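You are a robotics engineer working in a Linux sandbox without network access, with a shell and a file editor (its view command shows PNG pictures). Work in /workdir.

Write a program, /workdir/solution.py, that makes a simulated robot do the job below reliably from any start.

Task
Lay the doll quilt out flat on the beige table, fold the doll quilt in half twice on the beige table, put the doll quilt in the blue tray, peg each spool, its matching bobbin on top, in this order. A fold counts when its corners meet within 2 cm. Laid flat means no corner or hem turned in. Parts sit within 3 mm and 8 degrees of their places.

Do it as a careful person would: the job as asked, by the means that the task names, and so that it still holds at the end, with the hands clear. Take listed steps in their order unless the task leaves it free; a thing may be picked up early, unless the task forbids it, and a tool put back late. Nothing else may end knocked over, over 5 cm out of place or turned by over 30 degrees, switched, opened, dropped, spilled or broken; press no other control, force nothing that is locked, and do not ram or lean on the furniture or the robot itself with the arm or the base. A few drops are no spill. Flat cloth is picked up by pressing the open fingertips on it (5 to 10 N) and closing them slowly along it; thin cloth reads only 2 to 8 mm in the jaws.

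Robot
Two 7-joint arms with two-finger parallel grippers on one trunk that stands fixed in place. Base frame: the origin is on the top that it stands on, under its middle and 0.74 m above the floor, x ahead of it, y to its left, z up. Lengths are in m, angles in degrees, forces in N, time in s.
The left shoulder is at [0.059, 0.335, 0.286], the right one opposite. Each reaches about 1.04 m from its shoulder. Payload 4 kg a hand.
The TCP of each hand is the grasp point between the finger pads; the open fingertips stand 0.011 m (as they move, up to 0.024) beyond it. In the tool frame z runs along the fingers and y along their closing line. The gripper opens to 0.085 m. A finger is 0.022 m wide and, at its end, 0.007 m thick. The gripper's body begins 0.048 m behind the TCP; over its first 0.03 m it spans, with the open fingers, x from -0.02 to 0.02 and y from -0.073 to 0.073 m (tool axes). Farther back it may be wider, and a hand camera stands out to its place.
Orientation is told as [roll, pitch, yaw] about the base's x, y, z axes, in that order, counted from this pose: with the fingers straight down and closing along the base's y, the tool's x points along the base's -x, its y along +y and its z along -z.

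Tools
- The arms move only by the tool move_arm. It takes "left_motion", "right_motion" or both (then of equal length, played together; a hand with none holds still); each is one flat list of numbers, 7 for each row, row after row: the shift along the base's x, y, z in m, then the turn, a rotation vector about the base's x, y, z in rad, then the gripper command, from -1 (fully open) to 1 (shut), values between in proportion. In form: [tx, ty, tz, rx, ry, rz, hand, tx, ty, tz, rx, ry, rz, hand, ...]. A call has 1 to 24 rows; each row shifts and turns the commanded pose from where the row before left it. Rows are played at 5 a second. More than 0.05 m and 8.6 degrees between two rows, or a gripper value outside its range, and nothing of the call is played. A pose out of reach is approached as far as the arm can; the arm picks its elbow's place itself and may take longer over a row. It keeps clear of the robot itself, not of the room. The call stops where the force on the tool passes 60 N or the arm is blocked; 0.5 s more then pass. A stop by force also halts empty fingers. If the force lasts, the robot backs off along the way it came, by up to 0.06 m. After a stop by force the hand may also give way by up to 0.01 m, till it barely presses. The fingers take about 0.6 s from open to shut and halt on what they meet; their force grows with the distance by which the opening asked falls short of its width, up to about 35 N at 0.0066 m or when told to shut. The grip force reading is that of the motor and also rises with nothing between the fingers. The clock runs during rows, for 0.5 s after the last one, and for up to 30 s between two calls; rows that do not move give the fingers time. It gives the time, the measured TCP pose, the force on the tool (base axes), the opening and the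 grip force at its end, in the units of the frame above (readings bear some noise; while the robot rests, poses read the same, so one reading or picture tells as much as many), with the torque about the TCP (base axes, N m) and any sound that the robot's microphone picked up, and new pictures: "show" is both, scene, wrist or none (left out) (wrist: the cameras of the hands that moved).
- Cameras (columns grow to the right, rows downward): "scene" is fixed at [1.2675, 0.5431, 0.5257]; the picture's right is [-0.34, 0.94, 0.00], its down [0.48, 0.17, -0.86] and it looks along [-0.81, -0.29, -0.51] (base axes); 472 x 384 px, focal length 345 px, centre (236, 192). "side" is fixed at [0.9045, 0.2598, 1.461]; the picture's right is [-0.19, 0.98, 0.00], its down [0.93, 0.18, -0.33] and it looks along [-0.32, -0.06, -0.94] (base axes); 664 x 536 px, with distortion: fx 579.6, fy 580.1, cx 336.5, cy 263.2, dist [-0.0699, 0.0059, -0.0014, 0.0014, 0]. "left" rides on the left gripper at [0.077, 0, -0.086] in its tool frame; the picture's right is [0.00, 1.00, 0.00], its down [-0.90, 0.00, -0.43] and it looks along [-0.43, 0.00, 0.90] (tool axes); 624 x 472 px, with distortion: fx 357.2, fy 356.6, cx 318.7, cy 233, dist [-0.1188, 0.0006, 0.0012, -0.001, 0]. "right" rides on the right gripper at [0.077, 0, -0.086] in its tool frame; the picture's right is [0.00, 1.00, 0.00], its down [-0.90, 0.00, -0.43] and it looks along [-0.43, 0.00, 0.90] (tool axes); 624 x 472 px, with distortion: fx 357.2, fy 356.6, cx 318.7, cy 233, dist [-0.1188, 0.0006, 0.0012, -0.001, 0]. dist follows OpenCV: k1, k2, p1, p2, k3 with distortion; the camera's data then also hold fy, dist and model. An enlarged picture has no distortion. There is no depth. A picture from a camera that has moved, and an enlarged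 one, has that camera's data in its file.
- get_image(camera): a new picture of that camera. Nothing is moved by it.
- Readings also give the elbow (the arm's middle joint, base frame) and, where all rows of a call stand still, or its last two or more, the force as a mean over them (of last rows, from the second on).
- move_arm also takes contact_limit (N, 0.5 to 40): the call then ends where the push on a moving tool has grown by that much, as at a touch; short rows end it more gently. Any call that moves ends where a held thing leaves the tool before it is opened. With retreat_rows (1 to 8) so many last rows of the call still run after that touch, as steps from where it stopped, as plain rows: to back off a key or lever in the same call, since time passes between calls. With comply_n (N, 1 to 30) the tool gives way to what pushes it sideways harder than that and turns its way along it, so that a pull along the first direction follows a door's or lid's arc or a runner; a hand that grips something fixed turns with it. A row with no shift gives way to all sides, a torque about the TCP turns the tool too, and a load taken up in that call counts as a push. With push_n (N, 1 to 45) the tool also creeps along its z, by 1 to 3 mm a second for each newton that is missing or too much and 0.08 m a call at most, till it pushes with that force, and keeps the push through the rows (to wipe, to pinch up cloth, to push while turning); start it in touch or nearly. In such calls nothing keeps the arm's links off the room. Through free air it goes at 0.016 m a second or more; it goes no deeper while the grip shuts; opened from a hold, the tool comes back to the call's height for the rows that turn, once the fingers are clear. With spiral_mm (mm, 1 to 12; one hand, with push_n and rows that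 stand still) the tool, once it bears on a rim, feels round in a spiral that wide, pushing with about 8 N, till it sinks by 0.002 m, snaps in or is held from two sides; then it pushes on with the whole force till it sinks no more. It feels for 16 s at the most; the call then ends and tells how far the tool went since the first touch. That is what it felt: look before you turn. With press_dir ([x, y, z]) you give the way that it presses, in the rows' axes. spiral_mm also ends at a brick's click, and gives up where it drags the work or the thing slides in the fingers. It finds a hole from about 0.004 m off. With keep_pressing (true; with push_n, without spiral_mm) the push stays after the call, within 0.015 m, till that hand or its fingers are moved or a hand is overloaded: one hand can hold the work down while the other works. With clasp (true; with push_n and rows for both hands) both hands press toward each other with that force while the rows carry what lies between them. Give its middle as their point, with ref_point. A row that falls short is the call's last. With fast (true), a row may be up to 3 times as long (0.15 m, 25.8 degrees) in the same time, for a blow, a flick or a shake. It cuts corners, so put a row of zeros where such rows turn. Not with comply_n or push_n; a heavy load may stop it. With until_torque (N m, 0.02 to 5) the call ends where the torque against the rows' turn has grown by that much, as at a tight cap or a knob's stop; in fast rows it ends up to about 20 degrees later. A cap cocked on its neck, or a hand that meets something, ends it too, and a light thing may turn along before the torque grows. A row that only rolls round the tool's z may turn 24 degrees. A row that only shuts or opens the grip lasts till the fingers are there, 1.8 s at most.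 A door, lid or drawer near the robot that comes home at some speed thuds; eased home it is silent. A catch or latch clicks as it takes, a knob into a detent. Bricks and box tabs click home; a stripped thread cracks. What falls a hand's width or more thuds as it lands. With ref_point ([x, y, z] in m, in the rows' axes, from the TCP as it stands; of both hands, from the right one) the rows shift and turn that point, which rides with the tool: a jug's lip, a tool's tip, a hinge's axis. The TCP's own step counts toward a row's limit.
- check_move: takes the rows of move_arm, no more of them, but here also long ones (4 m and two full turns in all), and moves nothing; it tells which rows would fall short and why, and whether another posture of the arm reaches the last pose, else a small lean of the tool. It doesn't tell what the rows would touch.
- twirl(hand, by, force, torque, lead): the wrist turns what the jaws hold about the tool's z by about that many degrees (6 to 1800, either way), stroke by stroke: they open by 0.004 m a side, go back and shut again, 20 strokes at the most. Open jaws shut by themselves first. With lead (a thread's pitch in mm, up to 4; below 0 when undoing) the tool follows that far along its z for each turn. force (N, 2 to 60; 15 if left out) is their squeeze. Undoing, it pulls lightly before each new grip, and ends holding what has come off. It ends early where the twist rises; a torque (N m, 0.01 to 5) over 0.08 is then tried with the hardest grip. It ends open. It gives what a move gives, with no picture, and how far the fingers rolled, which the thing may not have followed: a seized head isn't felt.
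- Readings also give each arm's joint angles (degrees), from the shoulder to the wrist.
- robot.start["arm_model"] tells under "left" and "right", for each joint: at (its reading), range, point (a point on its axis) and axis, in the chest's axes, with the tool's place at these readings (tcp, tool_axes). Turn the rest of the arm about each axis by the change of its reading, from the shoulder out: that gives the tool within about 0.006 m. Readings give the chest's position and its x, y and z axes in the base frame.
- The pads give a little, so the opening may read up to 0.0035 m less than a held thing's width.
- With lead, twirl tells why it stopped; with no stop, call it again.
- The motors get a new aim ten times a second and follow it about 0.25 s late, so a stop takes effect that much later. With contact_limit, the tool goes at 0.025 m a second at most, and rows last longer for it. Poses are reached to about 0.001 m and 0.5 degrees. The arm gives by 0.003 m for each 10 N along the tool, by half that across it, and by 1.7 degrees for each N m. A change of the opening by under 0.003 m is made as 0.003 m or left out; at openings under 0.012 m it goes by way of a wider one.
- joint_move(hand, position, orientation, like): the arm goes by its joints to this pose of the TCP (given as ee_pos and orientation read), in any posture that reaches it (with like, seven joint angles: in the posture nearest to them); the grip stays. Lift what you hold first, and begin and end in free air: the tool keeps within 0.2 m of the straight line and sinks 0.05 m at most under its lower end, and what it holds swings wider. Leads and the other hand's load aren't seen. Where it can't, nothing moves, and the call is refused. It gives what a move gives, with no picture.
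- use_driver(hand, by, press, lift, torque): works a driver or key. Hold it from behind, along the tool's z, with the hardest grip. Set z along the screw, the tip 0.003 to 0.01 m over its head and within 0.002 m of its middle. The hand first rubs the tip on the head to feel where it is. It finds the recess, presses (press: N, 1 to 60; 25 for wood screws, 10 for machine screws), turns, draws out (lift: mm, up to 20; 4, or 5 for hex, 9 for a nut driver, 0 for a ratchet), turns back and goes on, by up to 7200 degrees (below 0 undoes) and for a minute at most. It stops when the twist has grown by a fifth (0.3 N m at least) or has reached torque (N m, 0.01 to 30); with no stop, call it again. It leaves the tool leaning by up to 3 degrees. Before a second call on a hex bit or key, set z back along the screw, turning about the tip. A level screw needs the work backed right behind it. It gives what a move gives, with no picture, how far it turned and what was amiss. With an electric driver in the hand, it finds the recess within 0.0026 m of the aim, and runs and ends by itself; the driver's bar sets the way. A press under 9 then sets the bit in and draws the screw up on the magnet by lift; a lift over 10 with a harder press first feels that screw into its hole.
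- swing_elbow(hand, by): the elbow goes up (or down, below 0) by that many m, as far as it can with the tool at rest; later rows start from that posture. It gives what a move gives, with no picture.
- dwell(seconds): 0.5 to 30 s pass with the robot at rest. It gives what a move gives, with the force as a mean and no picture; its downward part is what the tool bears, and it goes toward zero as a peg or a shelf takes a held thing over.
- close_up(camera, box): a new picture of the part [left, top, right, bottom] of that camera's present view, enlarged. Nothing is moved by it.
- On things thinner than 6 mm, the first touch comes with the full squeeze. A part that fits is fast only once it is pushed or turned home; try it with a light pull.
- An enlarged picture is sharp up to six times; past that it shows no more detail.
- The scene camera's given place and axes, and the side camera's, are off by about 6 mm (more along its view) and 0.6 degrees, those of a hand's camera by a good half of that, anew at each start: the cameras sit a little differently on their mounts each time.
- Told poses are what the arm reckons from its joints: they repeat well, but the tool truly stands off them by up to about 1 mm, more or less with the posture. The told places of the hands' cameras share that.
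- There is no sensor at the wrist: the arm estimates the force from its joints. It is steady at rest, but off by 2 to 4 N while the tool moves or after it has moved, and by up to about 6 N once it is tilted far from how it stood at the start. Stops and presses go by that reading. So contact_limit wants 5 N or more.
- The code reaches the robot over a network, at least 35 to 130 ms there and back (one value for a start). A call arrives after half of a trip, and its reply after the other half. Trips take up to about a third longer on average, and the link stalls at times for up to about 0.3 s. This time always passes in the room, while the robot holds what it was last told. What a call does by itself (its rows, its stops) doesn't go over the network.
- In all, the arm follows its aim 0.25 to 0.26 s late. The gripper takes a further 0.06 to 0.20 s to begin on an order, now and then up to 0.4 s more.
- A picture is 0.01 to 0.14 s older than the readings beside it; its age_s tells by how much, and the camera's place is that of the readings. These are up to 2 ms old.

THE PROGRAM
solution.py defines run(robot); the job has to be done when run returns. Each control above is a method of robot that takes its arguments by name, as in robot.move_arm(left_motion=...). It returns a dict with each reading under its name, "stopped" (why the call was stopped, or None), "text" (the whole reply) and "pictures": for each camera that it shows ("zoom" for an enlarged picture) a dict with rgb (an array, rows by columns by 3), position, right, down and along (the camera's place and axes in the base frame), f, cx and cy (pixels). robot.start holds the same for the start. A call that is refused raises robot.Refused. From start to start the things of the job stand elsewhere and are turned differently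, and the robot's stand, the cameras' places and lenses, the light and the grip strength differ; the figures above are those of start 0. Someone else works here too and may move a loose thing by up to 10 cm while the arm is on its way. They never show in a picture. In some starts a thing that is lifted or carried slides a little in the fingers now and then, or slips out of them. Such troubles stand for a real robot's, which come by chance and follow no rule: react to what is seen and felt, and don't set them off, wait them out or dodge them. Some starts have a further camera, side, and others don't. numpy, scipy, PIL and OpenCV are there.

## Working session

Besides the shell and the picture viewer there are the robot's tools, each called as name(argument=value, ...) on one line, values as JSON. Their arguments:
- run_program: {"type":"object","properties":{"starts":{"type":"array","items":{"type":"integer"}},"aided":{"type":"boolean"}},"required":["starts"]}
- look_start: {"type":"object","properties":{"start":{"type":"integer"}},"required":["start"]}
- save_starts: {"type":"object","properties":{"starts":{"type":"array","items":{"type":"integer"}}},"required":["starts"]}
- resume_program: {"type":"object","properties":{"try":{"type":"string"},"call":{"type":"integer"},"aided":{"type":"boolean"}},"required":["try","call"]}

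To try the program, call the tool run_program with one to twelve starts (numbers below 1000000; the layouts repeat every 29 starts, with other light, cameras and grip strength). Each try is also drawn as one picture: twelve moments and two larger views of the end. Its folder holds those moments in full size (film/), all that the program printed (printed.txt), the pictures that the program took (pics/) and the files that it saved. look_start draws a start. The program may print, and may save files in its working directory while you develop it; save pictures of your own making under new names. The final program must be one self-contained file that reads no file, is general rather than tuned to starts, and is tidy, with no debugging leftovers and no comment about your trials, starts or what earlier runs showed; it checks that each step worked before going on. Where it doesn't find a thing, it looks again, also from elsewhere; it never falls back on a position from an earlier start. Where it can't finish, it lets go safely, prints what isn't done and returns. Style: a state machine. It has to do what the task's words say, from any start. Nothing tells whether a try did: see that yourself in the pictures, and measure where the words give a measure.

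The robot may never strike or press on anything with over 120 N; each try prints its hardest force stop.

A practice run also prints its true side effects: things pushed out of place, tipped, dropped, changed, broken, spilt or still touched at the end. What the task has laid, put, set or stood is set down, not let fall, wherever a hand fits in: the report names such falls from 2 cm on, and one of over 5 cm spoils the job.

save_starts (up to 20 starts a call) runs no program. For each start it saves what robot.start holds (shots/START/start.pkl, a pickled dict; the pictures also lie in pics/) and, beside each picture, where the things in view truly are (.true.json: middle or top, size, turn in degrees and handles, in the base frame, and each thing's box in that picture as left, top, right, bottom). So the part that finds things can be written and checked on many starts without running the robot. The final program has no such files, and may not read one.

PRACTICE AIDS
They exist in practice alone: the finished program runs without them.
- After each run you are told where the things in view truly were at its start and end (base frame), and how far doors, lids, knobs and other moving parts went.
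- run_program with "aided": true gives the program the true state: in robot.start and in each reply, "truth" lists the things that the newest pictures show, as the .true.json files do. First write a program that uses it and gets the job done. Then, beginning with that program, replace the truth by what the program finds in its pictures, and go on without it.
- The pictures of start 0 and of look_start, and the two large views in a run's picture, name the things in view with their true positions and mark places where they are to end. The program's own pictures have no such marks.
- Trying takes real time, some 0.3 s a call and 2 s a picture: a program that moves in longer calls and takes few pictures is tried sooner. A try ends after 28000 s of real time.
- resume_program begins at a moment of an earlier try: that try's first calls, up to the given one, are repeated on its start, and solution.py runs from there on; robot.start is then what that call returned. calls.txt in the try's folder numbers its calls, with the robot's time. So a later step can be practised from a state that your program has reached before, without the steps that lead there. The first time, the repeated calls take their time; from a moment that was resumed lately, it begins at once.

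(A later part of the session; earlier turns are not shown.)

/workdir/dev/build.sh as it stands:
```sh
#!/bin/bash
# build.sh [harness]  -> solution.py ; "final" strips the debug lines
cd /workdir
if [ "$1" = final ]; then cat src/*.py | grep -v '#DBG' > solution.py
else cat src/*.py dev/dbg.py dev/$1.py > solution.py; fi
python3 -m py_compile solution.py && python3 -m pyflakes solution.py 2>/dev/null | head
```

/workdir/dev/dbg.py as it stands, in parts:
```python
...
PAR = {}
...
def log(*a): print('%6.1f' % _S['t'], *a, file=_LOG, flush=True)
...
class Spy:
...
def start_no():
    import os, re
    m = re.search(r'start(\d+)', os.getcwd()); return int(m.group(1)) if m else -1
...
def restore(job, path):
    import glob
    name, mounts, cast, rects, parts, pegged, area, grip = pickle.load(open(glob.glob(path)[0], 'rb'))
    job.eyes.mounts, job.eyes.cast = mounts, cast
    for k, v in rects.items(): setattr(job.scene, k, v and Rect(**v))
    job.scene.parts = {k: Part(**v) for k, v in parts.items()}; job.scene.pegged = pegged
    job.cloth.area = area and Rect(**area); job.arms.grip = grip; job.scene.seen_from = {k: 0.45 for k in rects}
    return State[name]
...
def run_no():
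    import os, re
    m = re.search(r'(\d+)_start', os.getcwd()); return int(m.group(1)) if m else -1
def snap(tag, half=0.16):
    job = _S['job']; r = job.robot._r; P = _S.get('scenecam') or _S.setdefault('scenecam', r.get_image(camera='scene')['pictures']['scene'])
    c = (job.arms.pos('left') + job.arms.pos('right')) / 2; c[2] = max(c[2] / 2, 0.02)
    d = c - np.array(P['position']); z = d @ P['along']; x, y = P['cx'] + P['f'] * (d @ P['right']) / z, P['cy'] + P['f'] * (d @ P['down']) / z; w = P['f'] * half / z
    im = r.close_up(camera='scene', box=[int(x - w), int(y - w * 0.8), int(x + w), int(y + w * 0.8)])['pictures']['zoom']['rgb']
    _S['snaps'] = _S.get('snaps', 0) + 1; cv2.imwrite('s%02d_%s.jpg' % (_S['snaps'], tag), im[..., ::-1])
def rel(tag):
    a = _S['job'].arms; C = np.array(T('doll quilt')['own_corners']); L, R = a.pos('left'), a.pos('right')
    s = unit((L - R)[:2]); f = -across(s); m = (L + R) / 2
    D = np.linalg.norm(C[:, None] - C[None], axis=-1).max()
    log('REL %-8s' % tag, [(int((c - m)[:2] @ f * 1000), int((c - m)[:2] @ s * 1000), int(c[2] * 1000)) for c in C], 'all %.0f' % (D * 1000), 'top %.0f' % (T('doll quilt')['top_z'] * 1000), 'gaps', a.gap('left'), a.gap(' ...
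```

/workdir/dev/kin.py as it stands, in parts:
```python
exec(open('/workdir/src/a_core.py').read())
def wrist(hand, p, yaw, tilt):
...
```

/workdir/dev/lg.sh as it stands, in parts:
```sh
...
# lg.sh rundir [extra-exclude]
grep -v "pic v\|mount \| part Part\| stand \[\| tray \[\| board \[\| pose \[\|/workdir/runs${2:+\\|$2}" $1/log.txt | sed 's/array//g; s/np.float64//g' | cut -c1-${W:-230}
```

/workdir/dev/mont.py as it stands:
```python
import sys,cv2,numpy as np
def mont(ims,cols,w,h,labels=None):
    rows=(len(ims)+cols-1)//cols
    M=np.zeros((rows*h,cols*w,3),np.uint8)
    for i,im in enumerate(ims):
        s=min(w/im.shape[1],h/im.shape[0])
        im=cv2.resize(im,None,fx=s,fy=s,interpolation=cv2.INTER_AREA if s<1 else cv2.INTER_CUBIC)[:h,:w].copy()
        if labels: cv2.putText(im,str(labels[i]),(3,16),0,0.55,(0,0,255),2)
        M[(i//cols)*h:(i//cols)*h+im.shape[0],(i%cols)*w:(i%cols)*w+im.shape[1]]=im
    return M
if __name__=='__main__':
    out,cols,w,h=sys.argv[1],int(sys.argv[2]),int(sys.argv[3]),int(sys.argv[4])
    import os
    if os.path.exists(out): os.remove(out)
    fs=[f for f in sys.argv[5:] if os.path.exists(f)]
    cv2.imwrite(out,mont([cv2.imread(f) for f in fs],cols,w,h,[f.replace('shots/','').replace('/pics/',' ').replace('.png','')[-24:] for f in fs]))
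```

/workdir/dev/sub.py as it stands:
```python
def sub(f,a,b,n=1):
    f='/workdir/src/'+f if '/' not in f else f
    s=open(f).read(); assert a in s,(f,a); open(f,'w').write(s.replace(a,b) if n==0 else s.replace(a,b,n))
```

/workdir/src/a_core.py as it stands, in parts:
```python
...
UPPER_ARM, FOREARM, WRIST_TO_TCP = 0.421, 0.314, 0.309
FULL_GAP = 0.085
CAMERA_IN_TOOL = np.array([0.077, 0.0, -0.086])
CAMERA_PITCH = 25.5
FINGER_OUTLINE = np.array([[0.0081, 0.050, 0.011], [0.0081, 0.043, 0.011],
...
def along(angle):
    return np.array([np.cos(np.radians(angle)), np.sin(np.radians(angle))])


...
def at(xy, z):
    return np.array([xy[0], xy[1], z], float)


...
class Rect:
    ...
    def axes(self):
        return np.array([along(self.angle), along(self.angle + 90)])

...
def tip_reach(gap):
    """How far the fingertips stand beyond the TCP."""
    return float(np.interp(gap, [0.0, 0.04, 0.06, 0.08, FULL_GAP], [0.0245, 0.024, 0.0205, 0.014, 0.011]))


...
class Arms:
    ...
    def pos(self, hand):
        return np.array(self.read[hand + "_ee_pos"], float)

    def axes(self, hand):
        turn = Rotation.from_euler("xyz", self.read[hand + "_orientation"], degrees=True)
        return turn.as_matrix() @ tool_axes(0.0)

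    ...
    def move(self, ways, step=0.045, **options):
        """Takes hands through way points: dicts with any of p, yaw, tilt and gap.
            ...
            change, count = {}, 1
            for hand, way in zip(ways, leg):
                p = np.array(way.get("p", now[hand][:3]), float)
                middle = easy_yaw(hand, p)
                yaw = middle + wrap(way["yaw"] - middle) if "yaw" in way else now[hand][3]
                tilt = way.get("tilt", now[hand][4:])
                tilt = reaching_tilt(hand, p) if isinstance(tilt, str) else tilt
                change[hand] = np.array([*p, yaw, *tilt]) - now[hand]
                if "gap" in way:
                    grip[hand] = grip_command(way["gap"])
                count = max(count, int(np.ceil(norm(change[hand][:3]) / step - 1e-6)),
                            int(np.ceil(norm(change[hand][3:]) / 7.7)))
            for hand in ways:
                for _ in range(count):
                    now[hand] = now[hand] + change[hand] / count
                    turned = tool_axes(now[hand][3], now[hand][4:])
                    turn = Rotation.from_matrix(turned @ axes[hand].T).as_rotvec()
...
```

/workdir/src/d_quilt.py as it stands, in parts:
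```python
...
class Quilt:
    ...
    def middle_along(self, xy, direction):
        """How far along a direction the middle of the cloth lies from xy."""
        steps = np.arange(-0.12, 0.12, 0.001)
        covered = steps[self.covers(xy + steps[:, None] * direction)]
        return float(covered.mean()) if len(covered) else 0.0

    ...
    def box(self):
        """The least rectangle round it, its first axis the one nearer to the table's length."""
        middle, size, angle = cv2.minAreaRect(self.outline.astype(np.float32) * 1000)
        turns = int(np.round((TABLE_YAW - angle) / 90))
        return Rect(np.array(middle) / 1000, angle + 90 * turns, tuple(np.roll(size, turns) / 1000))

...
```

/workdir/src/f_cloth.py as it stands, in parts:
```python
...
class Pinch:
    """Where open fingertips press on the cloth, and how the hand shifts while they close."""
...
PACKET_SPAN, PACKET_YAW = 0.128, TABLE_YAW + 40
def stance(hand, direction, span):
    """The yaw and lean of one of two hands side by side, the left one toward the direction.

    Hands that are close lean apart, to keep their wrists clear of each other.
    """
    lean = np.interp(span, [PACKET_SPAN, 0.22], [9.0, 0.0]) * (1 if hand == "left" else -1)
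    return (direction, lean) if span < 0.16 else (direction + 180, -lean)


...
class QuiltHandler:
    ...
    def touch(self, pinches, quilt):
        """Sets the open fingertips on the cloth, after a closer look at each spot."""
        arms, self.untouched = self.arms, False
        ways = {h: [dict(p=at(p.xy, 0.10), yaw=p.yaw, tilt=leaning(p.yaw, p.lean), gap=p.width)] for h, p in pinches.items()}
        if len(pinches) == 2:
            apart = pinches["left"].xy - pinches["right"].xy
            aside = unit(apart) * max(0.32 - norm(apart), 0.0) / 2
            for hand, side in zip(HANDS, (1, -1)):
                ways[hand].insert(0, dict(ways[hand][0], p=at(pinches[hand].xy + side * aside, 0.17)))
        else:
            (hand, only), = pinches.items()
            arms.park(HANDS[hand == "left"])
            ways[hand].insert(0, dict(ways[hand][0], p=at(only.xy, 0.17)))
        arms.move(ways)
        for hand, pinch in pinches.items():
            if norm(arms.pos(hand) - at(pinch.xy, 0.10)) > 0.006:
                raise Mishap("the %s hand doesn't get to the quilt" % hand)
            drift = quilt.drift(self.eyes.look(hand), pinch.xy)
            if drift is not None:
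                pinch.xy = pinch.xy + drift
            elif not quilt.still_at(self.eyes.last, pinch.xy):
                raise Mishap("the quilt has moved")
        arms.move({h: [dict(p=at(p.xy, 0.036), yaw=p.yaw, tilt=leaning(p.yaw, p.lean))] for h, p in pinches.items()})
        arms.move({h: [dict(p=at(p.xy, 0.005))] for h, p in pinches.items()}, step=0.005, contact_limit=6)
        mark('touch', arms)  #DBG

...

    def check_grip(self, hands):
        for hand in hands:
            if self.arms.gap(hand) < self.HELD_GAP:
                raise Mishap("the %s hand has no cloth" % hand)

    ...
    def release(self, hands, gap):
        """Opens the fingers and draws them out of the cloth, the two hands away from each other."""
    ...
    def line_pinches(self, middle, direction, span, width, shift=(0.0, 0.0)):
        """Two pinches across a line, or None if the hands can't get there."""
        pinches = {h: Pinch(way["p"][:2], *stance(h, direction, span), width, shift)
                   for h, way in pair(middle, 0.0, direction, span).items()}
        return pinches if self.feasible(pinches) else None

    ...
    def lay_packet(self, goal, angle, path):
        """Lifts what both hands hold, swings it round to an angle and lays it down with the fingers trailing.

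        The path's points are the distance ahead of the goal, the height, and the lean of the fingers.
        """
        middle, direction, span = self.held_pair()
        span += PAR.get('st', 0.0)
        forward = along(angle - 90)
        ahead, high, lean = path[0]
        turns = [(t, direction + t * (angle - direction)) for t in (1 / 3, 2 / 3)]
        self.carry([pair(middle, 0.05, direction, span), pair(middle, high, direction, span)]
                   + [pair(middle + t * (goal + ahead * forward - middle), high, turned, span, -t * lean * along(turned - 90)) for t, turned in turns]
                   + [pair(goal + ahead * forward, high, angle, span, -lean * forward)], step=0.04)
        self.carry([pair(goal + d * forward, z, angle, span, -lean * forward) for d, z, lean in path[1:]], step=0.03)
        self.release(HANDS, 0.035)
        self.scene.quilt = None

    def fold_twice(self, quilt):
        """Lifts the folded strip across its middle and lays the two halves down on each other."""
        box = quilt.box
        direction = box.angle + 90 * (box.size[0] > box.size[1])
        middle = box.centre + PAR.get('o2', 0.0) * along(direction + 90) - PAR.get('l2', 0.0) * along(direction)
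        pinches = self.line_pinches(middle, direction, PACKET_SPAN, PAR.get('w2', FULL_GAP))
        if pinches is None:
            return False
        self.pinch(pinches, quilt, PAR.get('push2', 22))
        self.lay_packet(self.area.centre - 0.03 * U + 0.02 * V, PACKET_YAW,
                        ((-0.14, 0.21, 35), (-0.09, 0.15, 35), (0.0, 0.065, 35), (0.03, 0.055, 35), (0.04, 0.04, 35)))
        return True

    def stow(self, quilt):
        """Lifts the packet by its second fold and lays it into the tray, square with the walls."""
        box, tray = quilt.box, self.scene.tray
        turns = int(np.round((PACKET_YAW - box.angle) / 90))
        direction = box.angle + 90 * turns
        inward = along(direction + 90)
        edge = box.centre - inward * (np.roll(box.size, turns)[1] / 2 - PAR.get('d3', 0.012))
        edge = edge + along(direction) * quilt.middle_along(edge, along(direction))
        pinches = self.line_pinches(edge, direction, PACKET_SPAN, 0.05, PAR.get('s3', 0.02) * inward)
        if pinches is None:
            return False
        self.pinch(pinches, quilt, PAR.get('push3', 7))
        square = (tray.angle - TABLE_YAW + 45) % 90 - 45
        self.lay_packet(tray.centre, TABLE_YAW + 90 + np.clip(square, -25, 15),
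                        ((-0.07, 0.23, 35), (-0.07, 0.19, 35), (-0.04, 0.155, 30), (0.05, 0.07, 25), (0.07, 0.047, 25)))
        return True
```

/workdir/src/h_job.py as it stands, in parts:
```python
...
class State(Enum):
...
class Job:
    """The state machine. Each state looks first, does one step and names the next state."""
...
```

View /tmp/m.png

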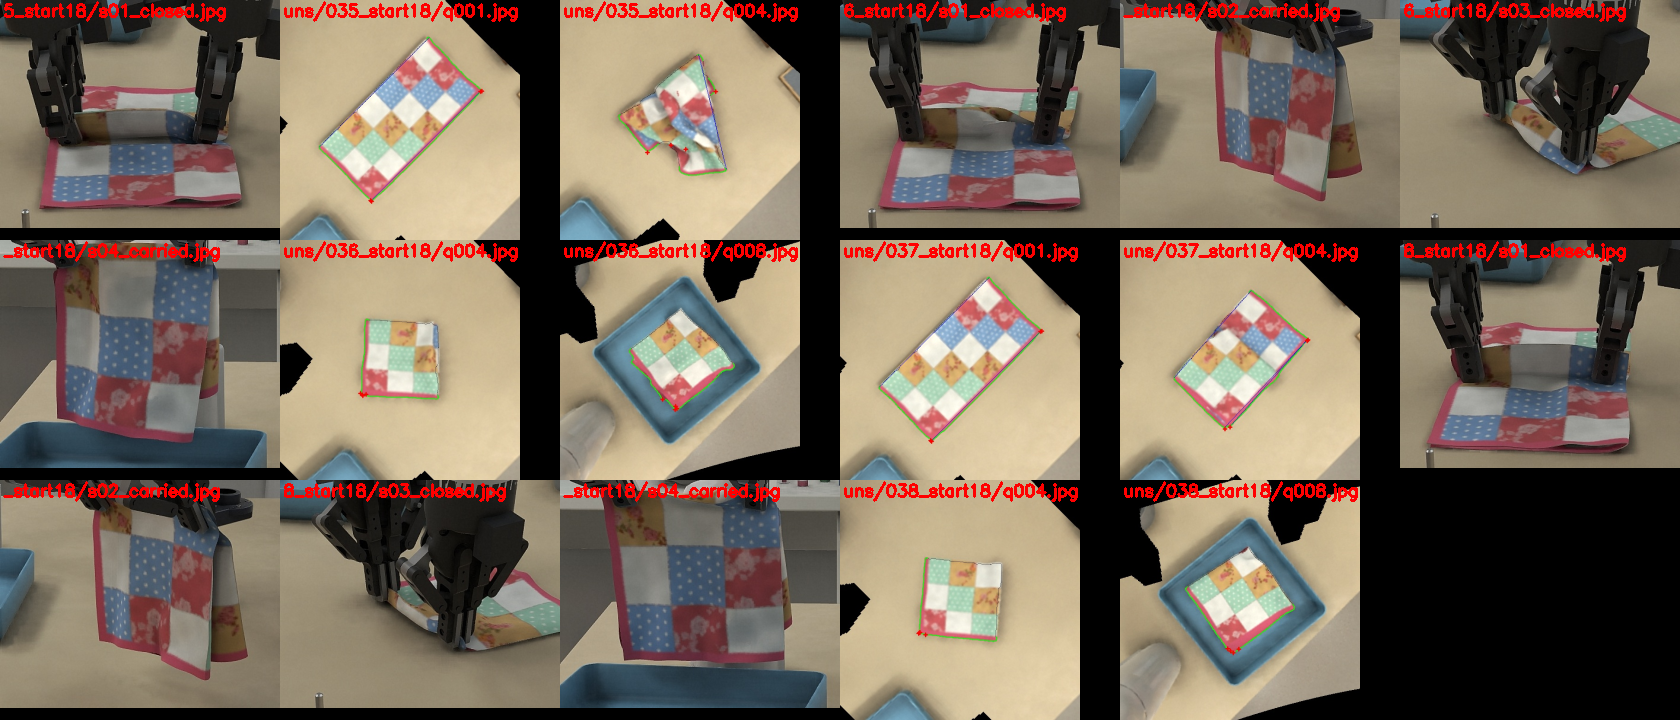

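```bash
cd /workdir; sed -n '136,180p' runs/038_start18/calls.txt | tr '\n' ';'; echo; grep "==" runs/038_start18/log.txt runs/036_start18/log.txt | cut -c1-120; python3 dev/mont.py /tmp/m.png 2 800 640 runs/035_start18/s01_closed.jpg runs/038_start18/s01_closed.jpg runs/038_start18/v006_left.png runs/036_start18/v007_right.png
```

```text
136 275.3 s move_arm;137 279.6 s move_arm;138 282.5 s move_arm;139 284.4 s move_arm;140 286.1 s move_arm;141 286.1 s get_image;142 290.6 s move_arm;143 290.7 s get_image;144 290.7 s get_image;145 291.7 s move_arm;146 293.7 s move_arm;147 302.0 s move_arm;148 302.1 s get_image;149 302.1 s close_up;150 305.7 s move_arm;151 305.7 s close_up;152 308.5 s move_arm;153 310.2 s move_arm;154 312.6 s move_arm;155 317.1 s move_arm;156 321.6 s move_arm;157 321.6 s get_image;158 323.9 s move_arm;159 323.9 s get_image;160 330.0 s move_arm;161 330.1 s get_image;162 330.1 s get_image;163 331.3 s move_arm;164 332.8 s move_arm;165 334.4 s move_arm;166 334.4 s close_up;167 339.2 s move_arm;168 339.2 s close_up;169 342.0 s move_arm;170 343.5 s move_arm;171 346.2 s move_arm;172 349.5 s move_arm;173 351.2 s move_arm;174 351.2 s get_image;
runs/038_start18/log.txt: 282.5 == FOLD_TWICE  real 7 calls 0 j3 [10.5, -24.4] elbow v 0.072
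runs/038_start18/log.txt: 312.6 == STOW  real 148 calls 13 j3 [-14.3, 13.3] elbow v 0.120
runs/038_start18/log.txt: 346.2 == CHECK_TRAY  real 266 calls 28 j3 [-10.5, 12.3] elbow v 0.072
runs/038_start18/log.txt: 351.2 == PEG  real 275 calls 31 j3 [-16.1, 1.0] elbow v 0.123
runs/036_start18/log.txt: 282.5 == FOLD_TWICE  real 7 calls 0 j3 [10.5, -24.4] elbow v 0.072
runs/036_start18/log.txt: 321.1 == STOW  real 281 calls 13 j3 [-16.4, 13.5] elbow v 0.122
runs/036_start18/log.txt: 355.6 == CHECK_TRAY  real 450 calls 28 j3 [-11.6, 12.7] elbow v 0.073
runs/036_start18/log.txt: 360.4 == PEG  real 457 calls 31 j3 [-17.3, 1.1] elbow v 0.123
```

View /tmp/m.png

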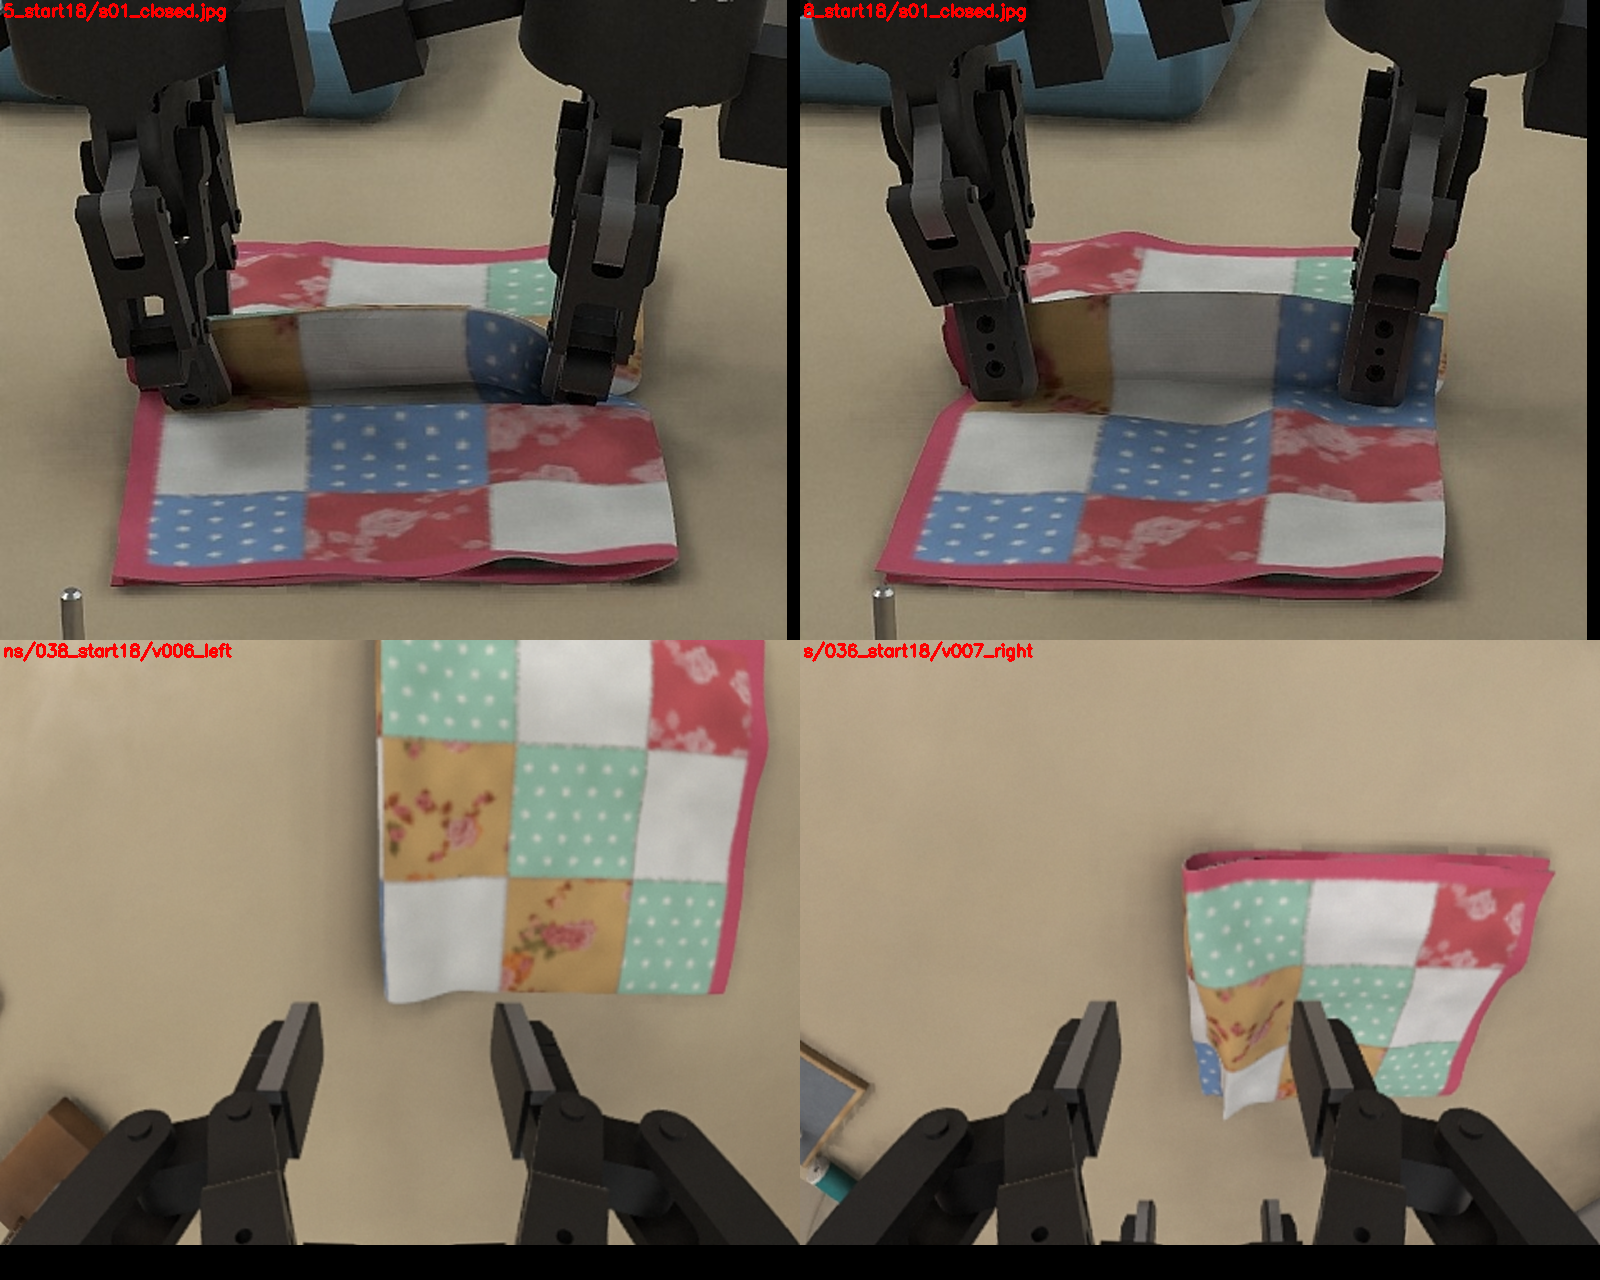

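```bash
cd /workdir; cat > /tmp/ed.py <<'EOF'
exec(open('dev/sub.py').read())
f='src/f_cloth.py'
sub(f,'''    def check_grip(self, hands):''','''    def gather(self, pinches, quilt, press):
        """A pinch for several layers: slow, and under a steady press that keeps them from sliding on each other."""
        arms = self.arms
        self.touch(pinches, quilt)
        ways = {h: [] for h in pinches}
        for hand, pinch in pinches.items():
            start = arms.pos(hand)
            for closed, share in zip((0, 0, 0, 0.04, 0.08, 0.13, 0.19, 0.26, 0.34, 0.43, 0.53, 0.64, 0.76, 0.88, 1, 1, 1), [1] * 13 + [0.7] + [0.3] * 3):
                gap = pinch.width * (1 - closed)
                longer = (tip_reach(gap) - tip_reach(pinch.width)) * arms.axes(hand)[:, 2]
                ways[hand].append(dict(p=start + at(closed * np.array(pinch.shift), -share * press * ARM_GIVE) - longer, gap=gap))
        for a, b in PAR.get('split', ((0, 99),)):  #DBG
            arms.move({h: w[a:b] for h, w in ways.items()}); log('   gather', [(arms.gap(h), arms.pos(h)[2], arms.read[h + '_ft_force'][2]) for h in pinches])  #DBG
        mark('closed', arms)  #DBG
        self.check_grip(pinches)

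    def check_grip(self, hands):''')
sub(f,"self.pinch(pinches, quilt, PAR.get('push2', 22))","self.gather(pinches, quilt, PAR.get('push2', 22))")
sub(f,"self.pinch(pinches, quilt, PAR.get('push3', 7))","self.gather(pinches, quilt, PAR.get('push3', 12))")
sub(f,"""        edge = box.centre - inward * (np.roll(box.size, turns)[1] / 2 - PAR.get('d3', 0.012))
        edge = edge + along(direction) * quilt.middle_along(edge, along(direction))
        pinches = self.line_pinches(edge, direction, PACKET_SPAN, 0.05, PAR.get('s3', 0.02) * inward)
""","""        width = PAR.get('w3', 0.07)
        edge = box.centre - inward * (np.roll(box.size, turns)[1] / 2 - width / 2 + PAR.get('d3', 0.01))
        edge = edge + along(direction) * quilt.middle_along(edge, along(direction))
        pinches = self.line_pinches(edge, direction, PACKET_SPAN, width, width / 2 * inward)
""")
sub(f,"((-0.07, 0.23, 35), (-0.07, 0.19, 35), (-0.04, 0.155, 30), (0.05, 0.07, 25), (0.07, 0.047, 25)))","PAR.get('path3', ((-0.07, 0.20, 35), (-0.07, 0.16, 35), (-0.05, 0.125, 30), (0.02, 0.06, 20), (0.035, 0.04, 20))))")
sub(f,"PAR.get('o2', 0.0)","PAR.get('o2', 0.003)"); sub(f,"PAR.get('l2', 0.0)","PAR.get('l2', 0.003)"); sub(f,"PAR.get('st', 0.0)","PAR.get('st', 0.004)")
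sub('src/a_core.py',"FULL_GAP = 0.085\n","FULL_GAP = 0.085\nARM_GIVE = 0.0003\n")
sub('src/a_core.py','''                if "gap" in way:''','''                if "gap" in way:''')
EOF
python3 /tmp/ed.py
cat > dev/x4.py <<'EOF'

CFG = {39: dict(split=((0, 3), (3, 7), (7, 10), (10, 13), (13, 99))), 40: dict(push2=26, w3=0.085)}
def mark(tag, arms):
    rel(tag)
    if tag == 'closed' or tag == 'carried' and arms.pos('left')[2] > 0.1: snap(tag, 0.13)
def run(robot):
    job = _S['job'] = Job(Spy(robot)); s = start_no()
    st = restore(job, '/workdir/runs/028_start%d/state_%03d.pkl' % (s, {18: 138, 11: 105}[s]))
    PAR.update(tol=0.03, stop=lambda st: st in (State.PEG, State.FLATTEN), **CFG[run_no()]); log('CFG', CFG[run_no()])
    try: job.run(st)
    except StopIteration: pass
    except Exception: log(traceback.format_exc())
EOF
dev/build.sh x4
```

```text
(no output)
```

resume_program(try="028_start18", call=138, aided=true)

```text
start 18: the program ran to its end; ended at 326 s after 22 calls; force stops 0; side effects: none; picture: runs/039_start18/film.png
truly, at the start (base frame, m): doll quilt middle [0.553, 0.446, 0.021], its own corners [[0.593, 0.469, 0.001], [0.584, 0.377, 0.001], [0.448, 0.509, 0.003], [0.599, 0.592, 0.002]], 29% lying open; beige table top [0.172, 0.082, 0.0], turned 45.0 degrees; basket top [0.236, -0.192, 0.004], turned 39.0 degrees; peg stand middle [0.682, 0.361, 0.042], turned 35.0 degrees; teal quilting spool middle [0.782, 0.363, 0.013], turned -161.0 degrees; teal bobbin middle [0.755, 0.162, 0.014], turned -110.0 degrees; orange quilting spool middle [0.782, 0.283, 0.03], turned 40.0 degrees; orange bobbin middle [0.784, 0.215, 0.014], turned 40.0 degrees; blue tray middle [0.236, -0.192, 0.02], turned 39.0 degrees
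truly, at the end (base frame, m): doll quilt middle [0.487, 0.113, 0.011], its own corners [[0.433, 0.052, 0.005], [0.466, 0.076, 0.0], [0.502, 0.054, 0.001], [0.435, 0.067, 0.001]], 18% lying open; beige table top [0.172, 0.082, 0.0], turned 45.0 degrees; basket top [0.236, -0.192, 0.004], turned 39.0 degrees; peg stand middle [0.682, 0.361, 0.042], turned 35.0 degrees; teal quilting spool middle [0.782, 0.363, 0.013], turned -161.0 degrees; teal bobbin middle [0.755, 0.162, 0.014], turned -110.0 degrees; orange quilting spool middle [0.782, 0.283, 0.03], turned 40.0 degrees; orange bobbin middle [0.784, 0.215, 0.014], turned 40.0 degrees
fold the quilt in half again: the right hand falls short
```

resume_program(try="028_start18", call=138, aided=true)

```text
start 18: the program ran to its end; ended at 318 s after 19 calls; force stops 0; side effects: none; picture: runs/040_start18/film.png
truly, at the start (base frame, m): doll quilt middle [0.553, 0.446, 0.021], its own corners [[0.593, 0.469, 0.001], [0.584, 0.377, 0.001], [0.448, 0.509, 0.003], [0.599, 0.592, 0.002]], 29% lying open; beige table top [0.172, 0.082, 0.0], turned 45.0 degrees; basket top [0.236, -0.192, 0.004], turned 39.0 degrees; peg stand middle [0.682, 0.361, 0.042], turned 35.0 degrees; teal quilting spool middle [0.782, 0.363, 0.013], turned -161.0 degrees; teal bobbin middle [0.755, 0.162, 0.014], turned -110.0 degrees; orange quilting spool middle [0.782, 0.283, 0.03], turned 40.0 degrees; orange bobbin middle [0.784, 0.215, 0.014], turned 40.0 degrees; blue tray middle [0.236, -0.192, 0.02], turned 39.0 degrees
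truly, at the end (base frame, m): doll quilt middle [0.364, 0.159, 0.003], its own corners [[0.282, 0.072, 0.001], [0.282, 0.098, 0.001], [0.292, 0.092, 0.001], [0.281, 0.073, 0.003]], 28% lying open; beige table top [0.172, 0.082, 0.0], turned 45.0 degrees; basket top [0.236, -0.192, 0.004], turned 39.0 degrees; peg stand middle [0.682, 0.361, 0.042], turned 35.0 degrees; teal quilting spool middle [0.782, 0.363, 0.013], turned -161.0 degrees; teal bobbin middle [0.755, 0.162, 0.014], turned -110.0 degrees; orange quilting spool middle [0.782, 0.283, 0.03], turned 40.0 degrees; orange bobbin middle [0.784, 0.215, 0.014], turned 40.0 degrees
```

```bash
cd /workdir; grep -h "CFG\|REL\|Trace\|MISHAP\|Error\|gather" runs/039_*/log.txt runs/040_*/log.txt | sed 's/np.float64//g' | cut -c1-200; python3 dev/mont.py /tmp/m.png 4 400 320 $(for r in runs/039_* runs/040_*; do ls $r/s0*.jpg; ls $r/q*.jpg | tail -2; ls $r/v*png | tail -2; done)
```

```text
 282.5 CFG {'split': ((0, 3), (3, 7), (7, 10), (10, 13), (13, 99))}
 294.6 REL touch    [(-166, -72, 1), (168, -78, 1), (170, -78, 4), (-166, -77, 4)] all 337 top 12 gaps 0.0851 0.0851
 295.8    gather [(0.0858, (0.0132), 17.4), (0.0858, (0.0139), 8.4)]
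 297.1    gather [(0.0711, (0.0129), 13.0), (0.0683, (0.0196), 15.9)]
 298.2    gather [(0.05, (0.0169), 9.7), (0.0473, (0.0242), 23.2)]
 304.6    gather [(0.0199, (0.0252), 22.4), (0.0206, (0.0268), 31.0)]
 305.9    gather [(0.0035, (0.0264), 27.3), (0.0059, (0.0265), 31.5)]
 305.9 REL closed   [(-128, -67, 1), (132, -69, 1), (132, -72, 5), (-128, -69, 4)] all 261 top 34 gaps 0.0035 0.0059
 309.6 MISHAP the right hand falls short
 318.6 REL released [(-78, -15, 5), (-38, -6, 0), (-14, -41, 1), (-70, -2, 1)] all 69 top 35 gaps 0.0399 0.0399
 282.5 CFG {'push2': 26, 'w3': 0.085}
 293.8 REL touch    [(-165, -73, 1), (168, -78, 1), (170, -79, 4), (-165, -77, 4)] all 337 top 11 gaps 0.0851 0.0851
 298.5    gather [(0.0035, (0.0266), 8.0), (0.0032, (0.0273), 2.9)]
 298.5 REL closed   [(-129, -66, 1), (133, -74, 1), (133, -75, 4), (-129, -67, 4)] all 264 top 33 gaps 0.0035 0.0032
 302.4 REL carried  [(-27, -95, 57), (-12, -74, 53), (-3, -75, 52), (-28, -94, 63)] all 34 top 214 gaps 0.0032 0.0032
 305.3 REL carried  [(-141, -98, 1), (-144, -72, 1), (-133, -77, 1), (-141, -98, 3)] all 26 top 48 gaps 0.0032 0.0032
 309.2 REL released [(-142, -98, 1), (-144, -72, 1), (-133, -78, 1), (-143, -97, 3)] all 26 top 18 gaps 0.0353 0.0353
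```

View /tmp/m.png

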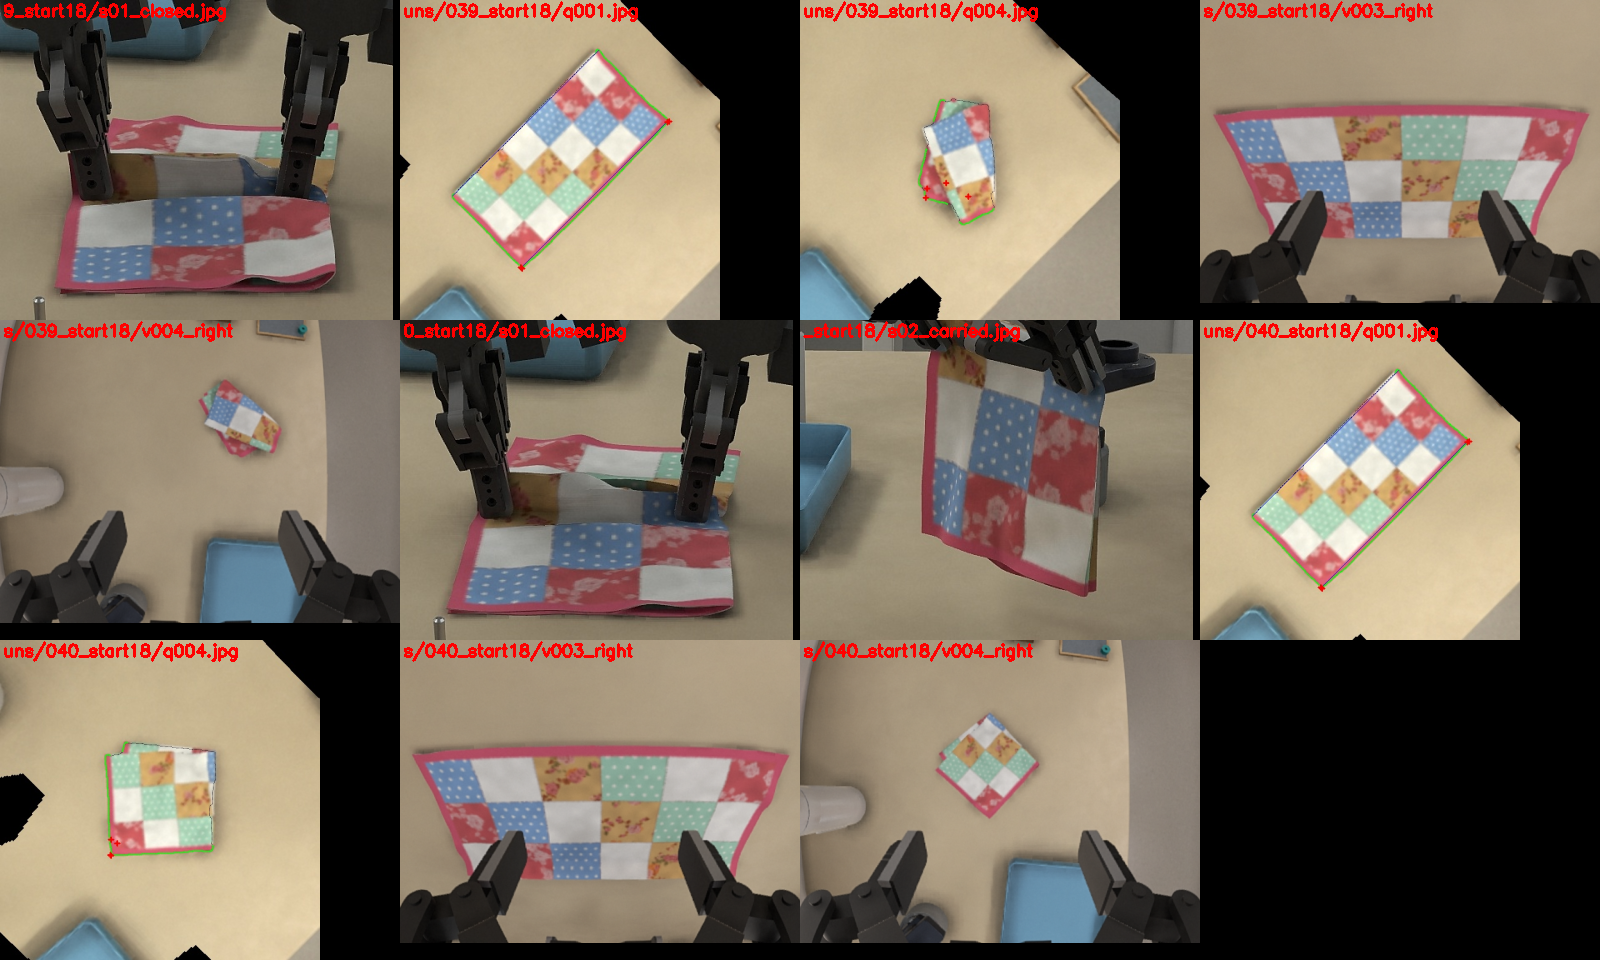

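```bash
cd /workdir; cat > /tmp/ed.py <<'EOF'
exec(open('dev/sub.py').read())
f='src/f_cloth.py'
sub(f,"""    return (direction, lean) if span < 0.16 else (direction + 180, -lean)""","""    return (direction, lean) if span < 0.16 and (span > 0.115 or hand == "right") else (direction + 180, -lean)""")
sub(f,"""        for a, b in PAR.get('split', ((0, 99),)):  #DBG
            arms.move({h: w[a:b] for h, w in ways.items()}); log('   gather', [(arms.gap(h), arms.pos(h)[2], arms.read[h + '_ft_force'][2]) for h in pinches])  #DBG
""","""        k = PAR.get('lead', 0) if len(ways) == 2 and pinch.shift[0] == 0 else 0  #DBG
        if k: ways = dict(left=ways['left'][:1] * k + ways['left'], right=ways['right'] + ways['right'][-1:] * k)  #DBG
        arms.move(ways)
""")
sub(f,"""            drift = quilt.drift(""","""            if quilt is None: continue  #DBG
            drift = quilt.drift(""")
sub(f,"""        pinches = self.line_pinches(middle, direction, PACKET_SPAN, PAR.get('w2', FULL_GAP))
""","""        if PAR.get('pre'):  #DBG
            self.gather({'right': Pinch(middle, direction, 0.0, FULL_GAP)}, quilt, 24); self.release(['right'], 0.04); quilt = None  #DBG
        pinches = self.line_pinches(middle, direction, PAR.get('span2', PACKET_SPAN), PAR.get('w2', FULL_GAP))
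""")
sub(f,"(0.0, 0.065, 35), (0.03, 0.055, 35), (0.04, 0.04, 35)))","(0.0, 0.065, 35), (0.025, 0.04, 35), (0.04, 0.03, 35)))")
sub(f,"PAR.get('push2', 22)","PAR.get('push2', 25)")
EOF
python3 /tmp/ed.py
cat > dev/x4.py <<'EOF'

CFG = {41: dict(span2=0.095, l2=0.013), 42: dict(span2=0.095, l2=0.011, o2=0.0), 43: dict(lead=4), 44: dict(lead=5, o2=0.0), 45: dict(pre=1, w2=0.045, push2=7), 46: dict(pre=1, w2=0.045, push2=7, o2=0.0)}
def mark(tag, arms):
    rel(tag)
    if tag == 'closed' or tag == 'carried' and arms.pos('left')[2] > 0.1: snap(tag, 0.13)
def run(robot):
    job = _S['job'] = Job(Spy(robot)); s = start_no()
    st = restore(job, '/workdir/runs/028_start%d/state_%03d.pkl' % (s, {18: 138, 11: 105}[s]))
    PAR.update(tol=0.03, stop=lambda st: st in (State.STOW, State.FLATTEN) or _S['calls'] > 3, **CFG[run_no()]); log('CFG', CFG[run_no()])
    try: job.run(st)
    except StopIteration: pass
    except Exception: log(traceback.format_exc())
EOF
sed -i 's|c = (job.arms.pos(.left.) + job.arms.pos(.right.)) / 2; c\[2\]|c = np.array(T("doll quilt")["centre"]); c[2] = min(job.arms.pos(h)[2] for h in HANDS); c[2]|' dev/dbg.py; grep -n "doll quilt\")\[" dev/dbg.py | cut -c1-200
dev/build.sh x4
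```

```text
92:    c = np.array(T("doll quilt")["centre"]); c[2] = min(job.arms.pos(h)[2] for h in HANDS); c[2] = max(c[2] / 2, 0.02)
```

resume_program(try="028_start18", call=138, aided=true)

```text
start 18: the program ran to its end; ended at 310 s after 16 calls; force stops 0; side effects: none; picture: runs/041_start18/film.png
truly, at the start (base frame, m): doll quilt middle [0.553, 0.446, 0.021], its own corners [[0.593, 0.469, 0.001], [0.584, 0.377, 0.001], [0.448, 0.509, 0.003], [0.599, 0.592, 0.002]], 29% lying open; beige table top [0.172, 0.082, 0.0], turned 45.0 degrees; basket top [0.236, -0.192, 0.004], turned 39.0 degrees; peg stand middle [0.682, 0.361, 0.042], turned 35.0 degrees; teal quilting spool middle [0.782, 0.363, 0.013], turned -161.0 degrees; teal bobbin middle [0.755, 0.162, 0.014], turned -110.0 degrees; orange quilting spool middle [0.782, 0.283, 0.03], turned 40.0 degrees; orange bobbin middle [0.784, 0.215, 0.014], turned 40.0 degrees; blue tray middle [0.236, -0.192, 0.02], turned 39.0 degrees
truly, at the end (base frame, m): doll quilt middle [0.376, 0.179, 0.008], its own corners [[0.282, 0.123, 0.007], [0.283, 0.119, 0.008], [0.292, 0.107, 0.001], [0.286, 0.136, 0.006]], 24% lying open; beige table top [0.172, 0.082, 0.0], turned 45.0 degrees; basket top [0.236, -0.192, 0.004], turned 39.0 degrees; peg stand middle [0.682, 0.361, 0.042], turned 35.0 degrees; teal quilting spool middle [0.782, 0.363, 0.013], turned -161.0 degrees; teal bobbin middle [0.755, 0.162, 0.014], turned -110.0 degrees; orange quilting spool middle [0.782, 0.283, 0.03], turned 40.0 degrees; orange bobbin middle [0.784, 0.215, 0.014], turned 40.0 degrees; blue tray middle [0.236, -0.192, 0.02], turned 39.0 degrees; peg stand parts board middle [0.784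, 0.249, 0.004], turned 40.0 degrees
```

resume_program(try="028_start18", call=138, aided=true)

```text
start 18: the program ran to its end; ended at 311 s after 16 calls; force stops 0; side effects: none; picture: runs/042_start18/film.png
truly, at the start (base frame, m): doll quilt middle [0.553, 0.446, 0.021], its own corners [[0.593, 0.469, 0.001], [0.584, 0.377, 0.001], [0.448, 0.509, 0.003], [0.599, 0.592, 0.002]], 29% lying open; beige table top [0.172, 0.082, 0.0], turned 45.0 degrees; basket top [0.236, -0.192, 0.004], turned 39.0 degrees; peg stand middle [0.682, 0.361, 0.042], turned 35.0 degrees; teal quilting spool middle [0.782, 0.363, 0.013], turned -161.0 degrees; teal bobbin middle [0.755, 0.162, 0.014], turned -110.0 degrees; orange quilting spool middle [0.782, 0.283, 0.03], turned 40.0 degrees; orange bobbin middle [0.784, 0.215, 0.014], turned 40.0 degrees; blue tray middle [0.236, -0.192, 0.02], turned 39.0 degrees
truly, at the end (base frame, m): doll quilt middle [0.37, 0.175, 0.004], its own corners [[0.28, 0.109, 0.007], [0.281, 0.108, 0.006], [0.292, 0.099, 0.001], [0.282, 0.114, 0.007]], 27% lying open; beige table top [0.172, 0.082, 0.0], turned 45.0 degrees; basket top [0.236, -0.192, 0.004], turned 39.0 degrees; peg stand middle [0.682, 0.361, 0.042], turned 35.0 degrees; teal quilting spool middle [0.782, 0.363, 0.013], turned -161.0 degrees; teal bobbin middle [0.755, 0.162, 0.014], turned -110.0 degrees; orange quilting spool middle [0.782, 0.283, 0.03], turned 40.0 degrees; orange bobbin middle [0.784, 0.215, 0.014], turned 40.0 degrees; blue tray middle [0.236, -0.192, 0.02], turned 39.0 degrees; peg stand parts board middle [0.784, 0.249, 0.004], turned 40.0 degrees
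```

resume_program(try="028_start18", call=138, aided=true)

```text
start 18: the program ran to its end; ended at 310 s after 16 calls; force stops 0; side effects: none; picture: runs/043_start18/film.png
truly, at the start (base frame, m): doll quilt middle [0.553, 0.446, 0.021], its own corners [[0.593, 0.469, 0.001], [0.584, 0.377, 0.001], [0.448, 0.509, 0.003], [0.599, 0.592, 0.002]], 29% lying open; beige table top [0.172, 0.082, 0.0], turned 45.0 degrees; basket top [0.236, -0.192, 0.004], turned 39.0 degrees; peg stand middle [0.682, 0.361, 0.042], turned 35.0 degrees; teal quilting spool middle [0.782, 0.363, 0.013], turned -161.0 degrees; teal bobbin middle [0.755, 0.162, 0.014], turned -110.0 degrees; orange quilting spool middle [0.782, 0.283, 0.03], turned 40.0 degrees; orange bobbin middle [0.784, 0.215, 0.014], turned 40.0 degrees; blue tray middle [0.236, -0.192, 0.02], turned 39.0 degrees
truly, at the end (base frame, m): doll quilt middle [0.371, 0.171, 0.006], its own corners [[0.277, 0.11, 0.003], [0.282, 0.112, 0.002], [0.293, 0.104, 0.001], [0.276, 0.103, 0.004]], 25% lying open; beige table top [0.172, 0.082, 0.0], turned 45.0 degrees; basket top [0.236, -0.192, 0.004], turned 39.0 degrees; peg stand middle [0.682, 0.361, 0.042], turned 35.0 degrees; teal quilting spool middle [0.782, 0.363, 0.013], turned -161.0 degrees; teal bobbin middle [0.755, 0.162, 0.014], turned -110.0 degrees; orange quilting spool middle [0.782, 0.283, 0.03], turned 40.0 degrees; orange bobbin middle [0.784, 0.215, 0.014], turned 40.0 degrees; blue tray middle [0.236, -0.192, 0.02], turned 39.0 degrees; peg stand parts board middle [0.784, 0.249, 0.004], turned 40.0 degrees
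```

resume_program(try="028_start18", call=138, aided=true)

```text
start 18: the program ran to its end; ended at 312 s after 16 calls; force stops 0; side effects: none; picture: runs/044_start18/film.png
truly, at the start (base frame, m): doll quilt middle [0.553, 0.446, 0.021], its own corners [[0.593, 0.469, 0.001], [0.584, 0.377, 0.001], [0.448, 0.509, 0.003], [0.599, 0.592, 0.002]], 29% lying open; beige table top [0.172, 0.082, 0.0], turned 45.0 degrees; basket top [0.236, -0.192, 0.004], turned 39.0 degrees; peg stand middle [0.682, 0.361, 0.042], turned 35.0 degrees; teal quilting spool middle [0.782, 0.363, 0.013], turned -161.0 degrees; teal bobbin middle [0.755, 0.162, 0.014], turned -110.0 degrees; orange quilting spool middle [0.782, 0.283, 0.03], turned 40.0 degrees; orange bobbin middle [0.784, 0.215, 0.014], turned 40.0 degrees; blue tray middle [0.236, -0.192, 0.02], turned 39.0 degrees
truly, at the end (base frame, m): doll quilt middle [0.372, 0.164, 0.005], its own corners [[0.282, 0.097, 0.001], [0.292, 0.094, 0.001], [0.313, 0.087, 0.001], [0.279, 0.095, 0.004]], 26% lying open; beige table top [0.172, 0.082, 0.0], turned 45.0 degrees; basket top [0.236, -0.192, 0.004], turned 39.0 degrees; peg stand middle [0.682, 0.361, 0.042], turned 35.0 degrees; teal quilting spool middle [0.782, 0.363, 0.013], turned -161.0 degrees; teal bobbin middle [0.755, 0.162, 0.014], turned -110.0 degrees; orange quilting spool middle [0.782, 0.283, 0.03], turned 40.0 degrees; orange bobbin middle [0.784, 0.215, 0.014], turned 40.0 degrees; blue tray middle [0.236, -0.192, 0.02], turned 39.0 degrees; peg stand parts board middle [0.784, 0.249, 0.004], turned 40.0 degrees
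```

resume_program(try="028_start18", call=138, aided=true)

```text
start 18: the program ran to its end; ended at 330 s after 22 calls; force stops 0; side effects: none; picture: runs/045_start18/film.png
truly, at the start (base frame, m): doll quilt middle [0.553, 0.446, 0.021], its own corners [[0.593, 0.469, 0.001], [0.584, 0.377, 0.001], [0.448, 0.509, 0.003], [0.599, 0.592, 0.002]], 29% lying open; beige table top [0.172, 0.082, 0.0], turned 45.0 degrees; basket top [0.236, -0.192, 0.004], turned 39.0 degrees; peg stand middle [0.682, 0.361, 0.042], turned 35.0 degrees; teal quilting spool middle [0.782, 0.363, 0.013], turned -161.0 degrees; teal bobbin middle [0.755, 0.162, 0.014], turned -110.0 degrees; orange quilting spool middle [0.782, 0.283, 0.03], turned 40.0 degrees; orange bobbin middle [0.784, 0.215, 0.014], turned 40.0 degrees; blue tray middle [0.236, -0.192, 0.02], turned 39.0 degrees
truly, at the end (base frame, m): doll quilt middle [0.368, 0.163, 0.006], its own corners [[0.279, 0.108, 0.002], [0.286, 0.109, 0.001], [0.314, 0.067, 0.001], [0.278, 0.11, 0.006]], 26% lying open; beige table top [0.172, 0.082, 0.0], turned 45.0 degrees; basket top [0.236, -0.192, 0.004], turned 39.0 degrees; peg stand middle [0.682, 0.361, 0.042], turned 35.0 degrees; teal quilting spool middle [0.782, 0.363, 0.013], turned -161.0 degrees; teal bobbin middle [0.755, 0.162, 0.014], turned -110.0 degrees; orange quilting spool middle [0.782, 0.283, 0.03], turned 40.0 degrees; orange bobbin middle [0.784, 0.215, 0.014], turned 40.0 degrees; blue tray middle [0.236, -0.192, 0.02], turned 39.0 degrees; peg stand parts board middle [0.784, 0.249, 0.004], turned 40.0 degrees
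```

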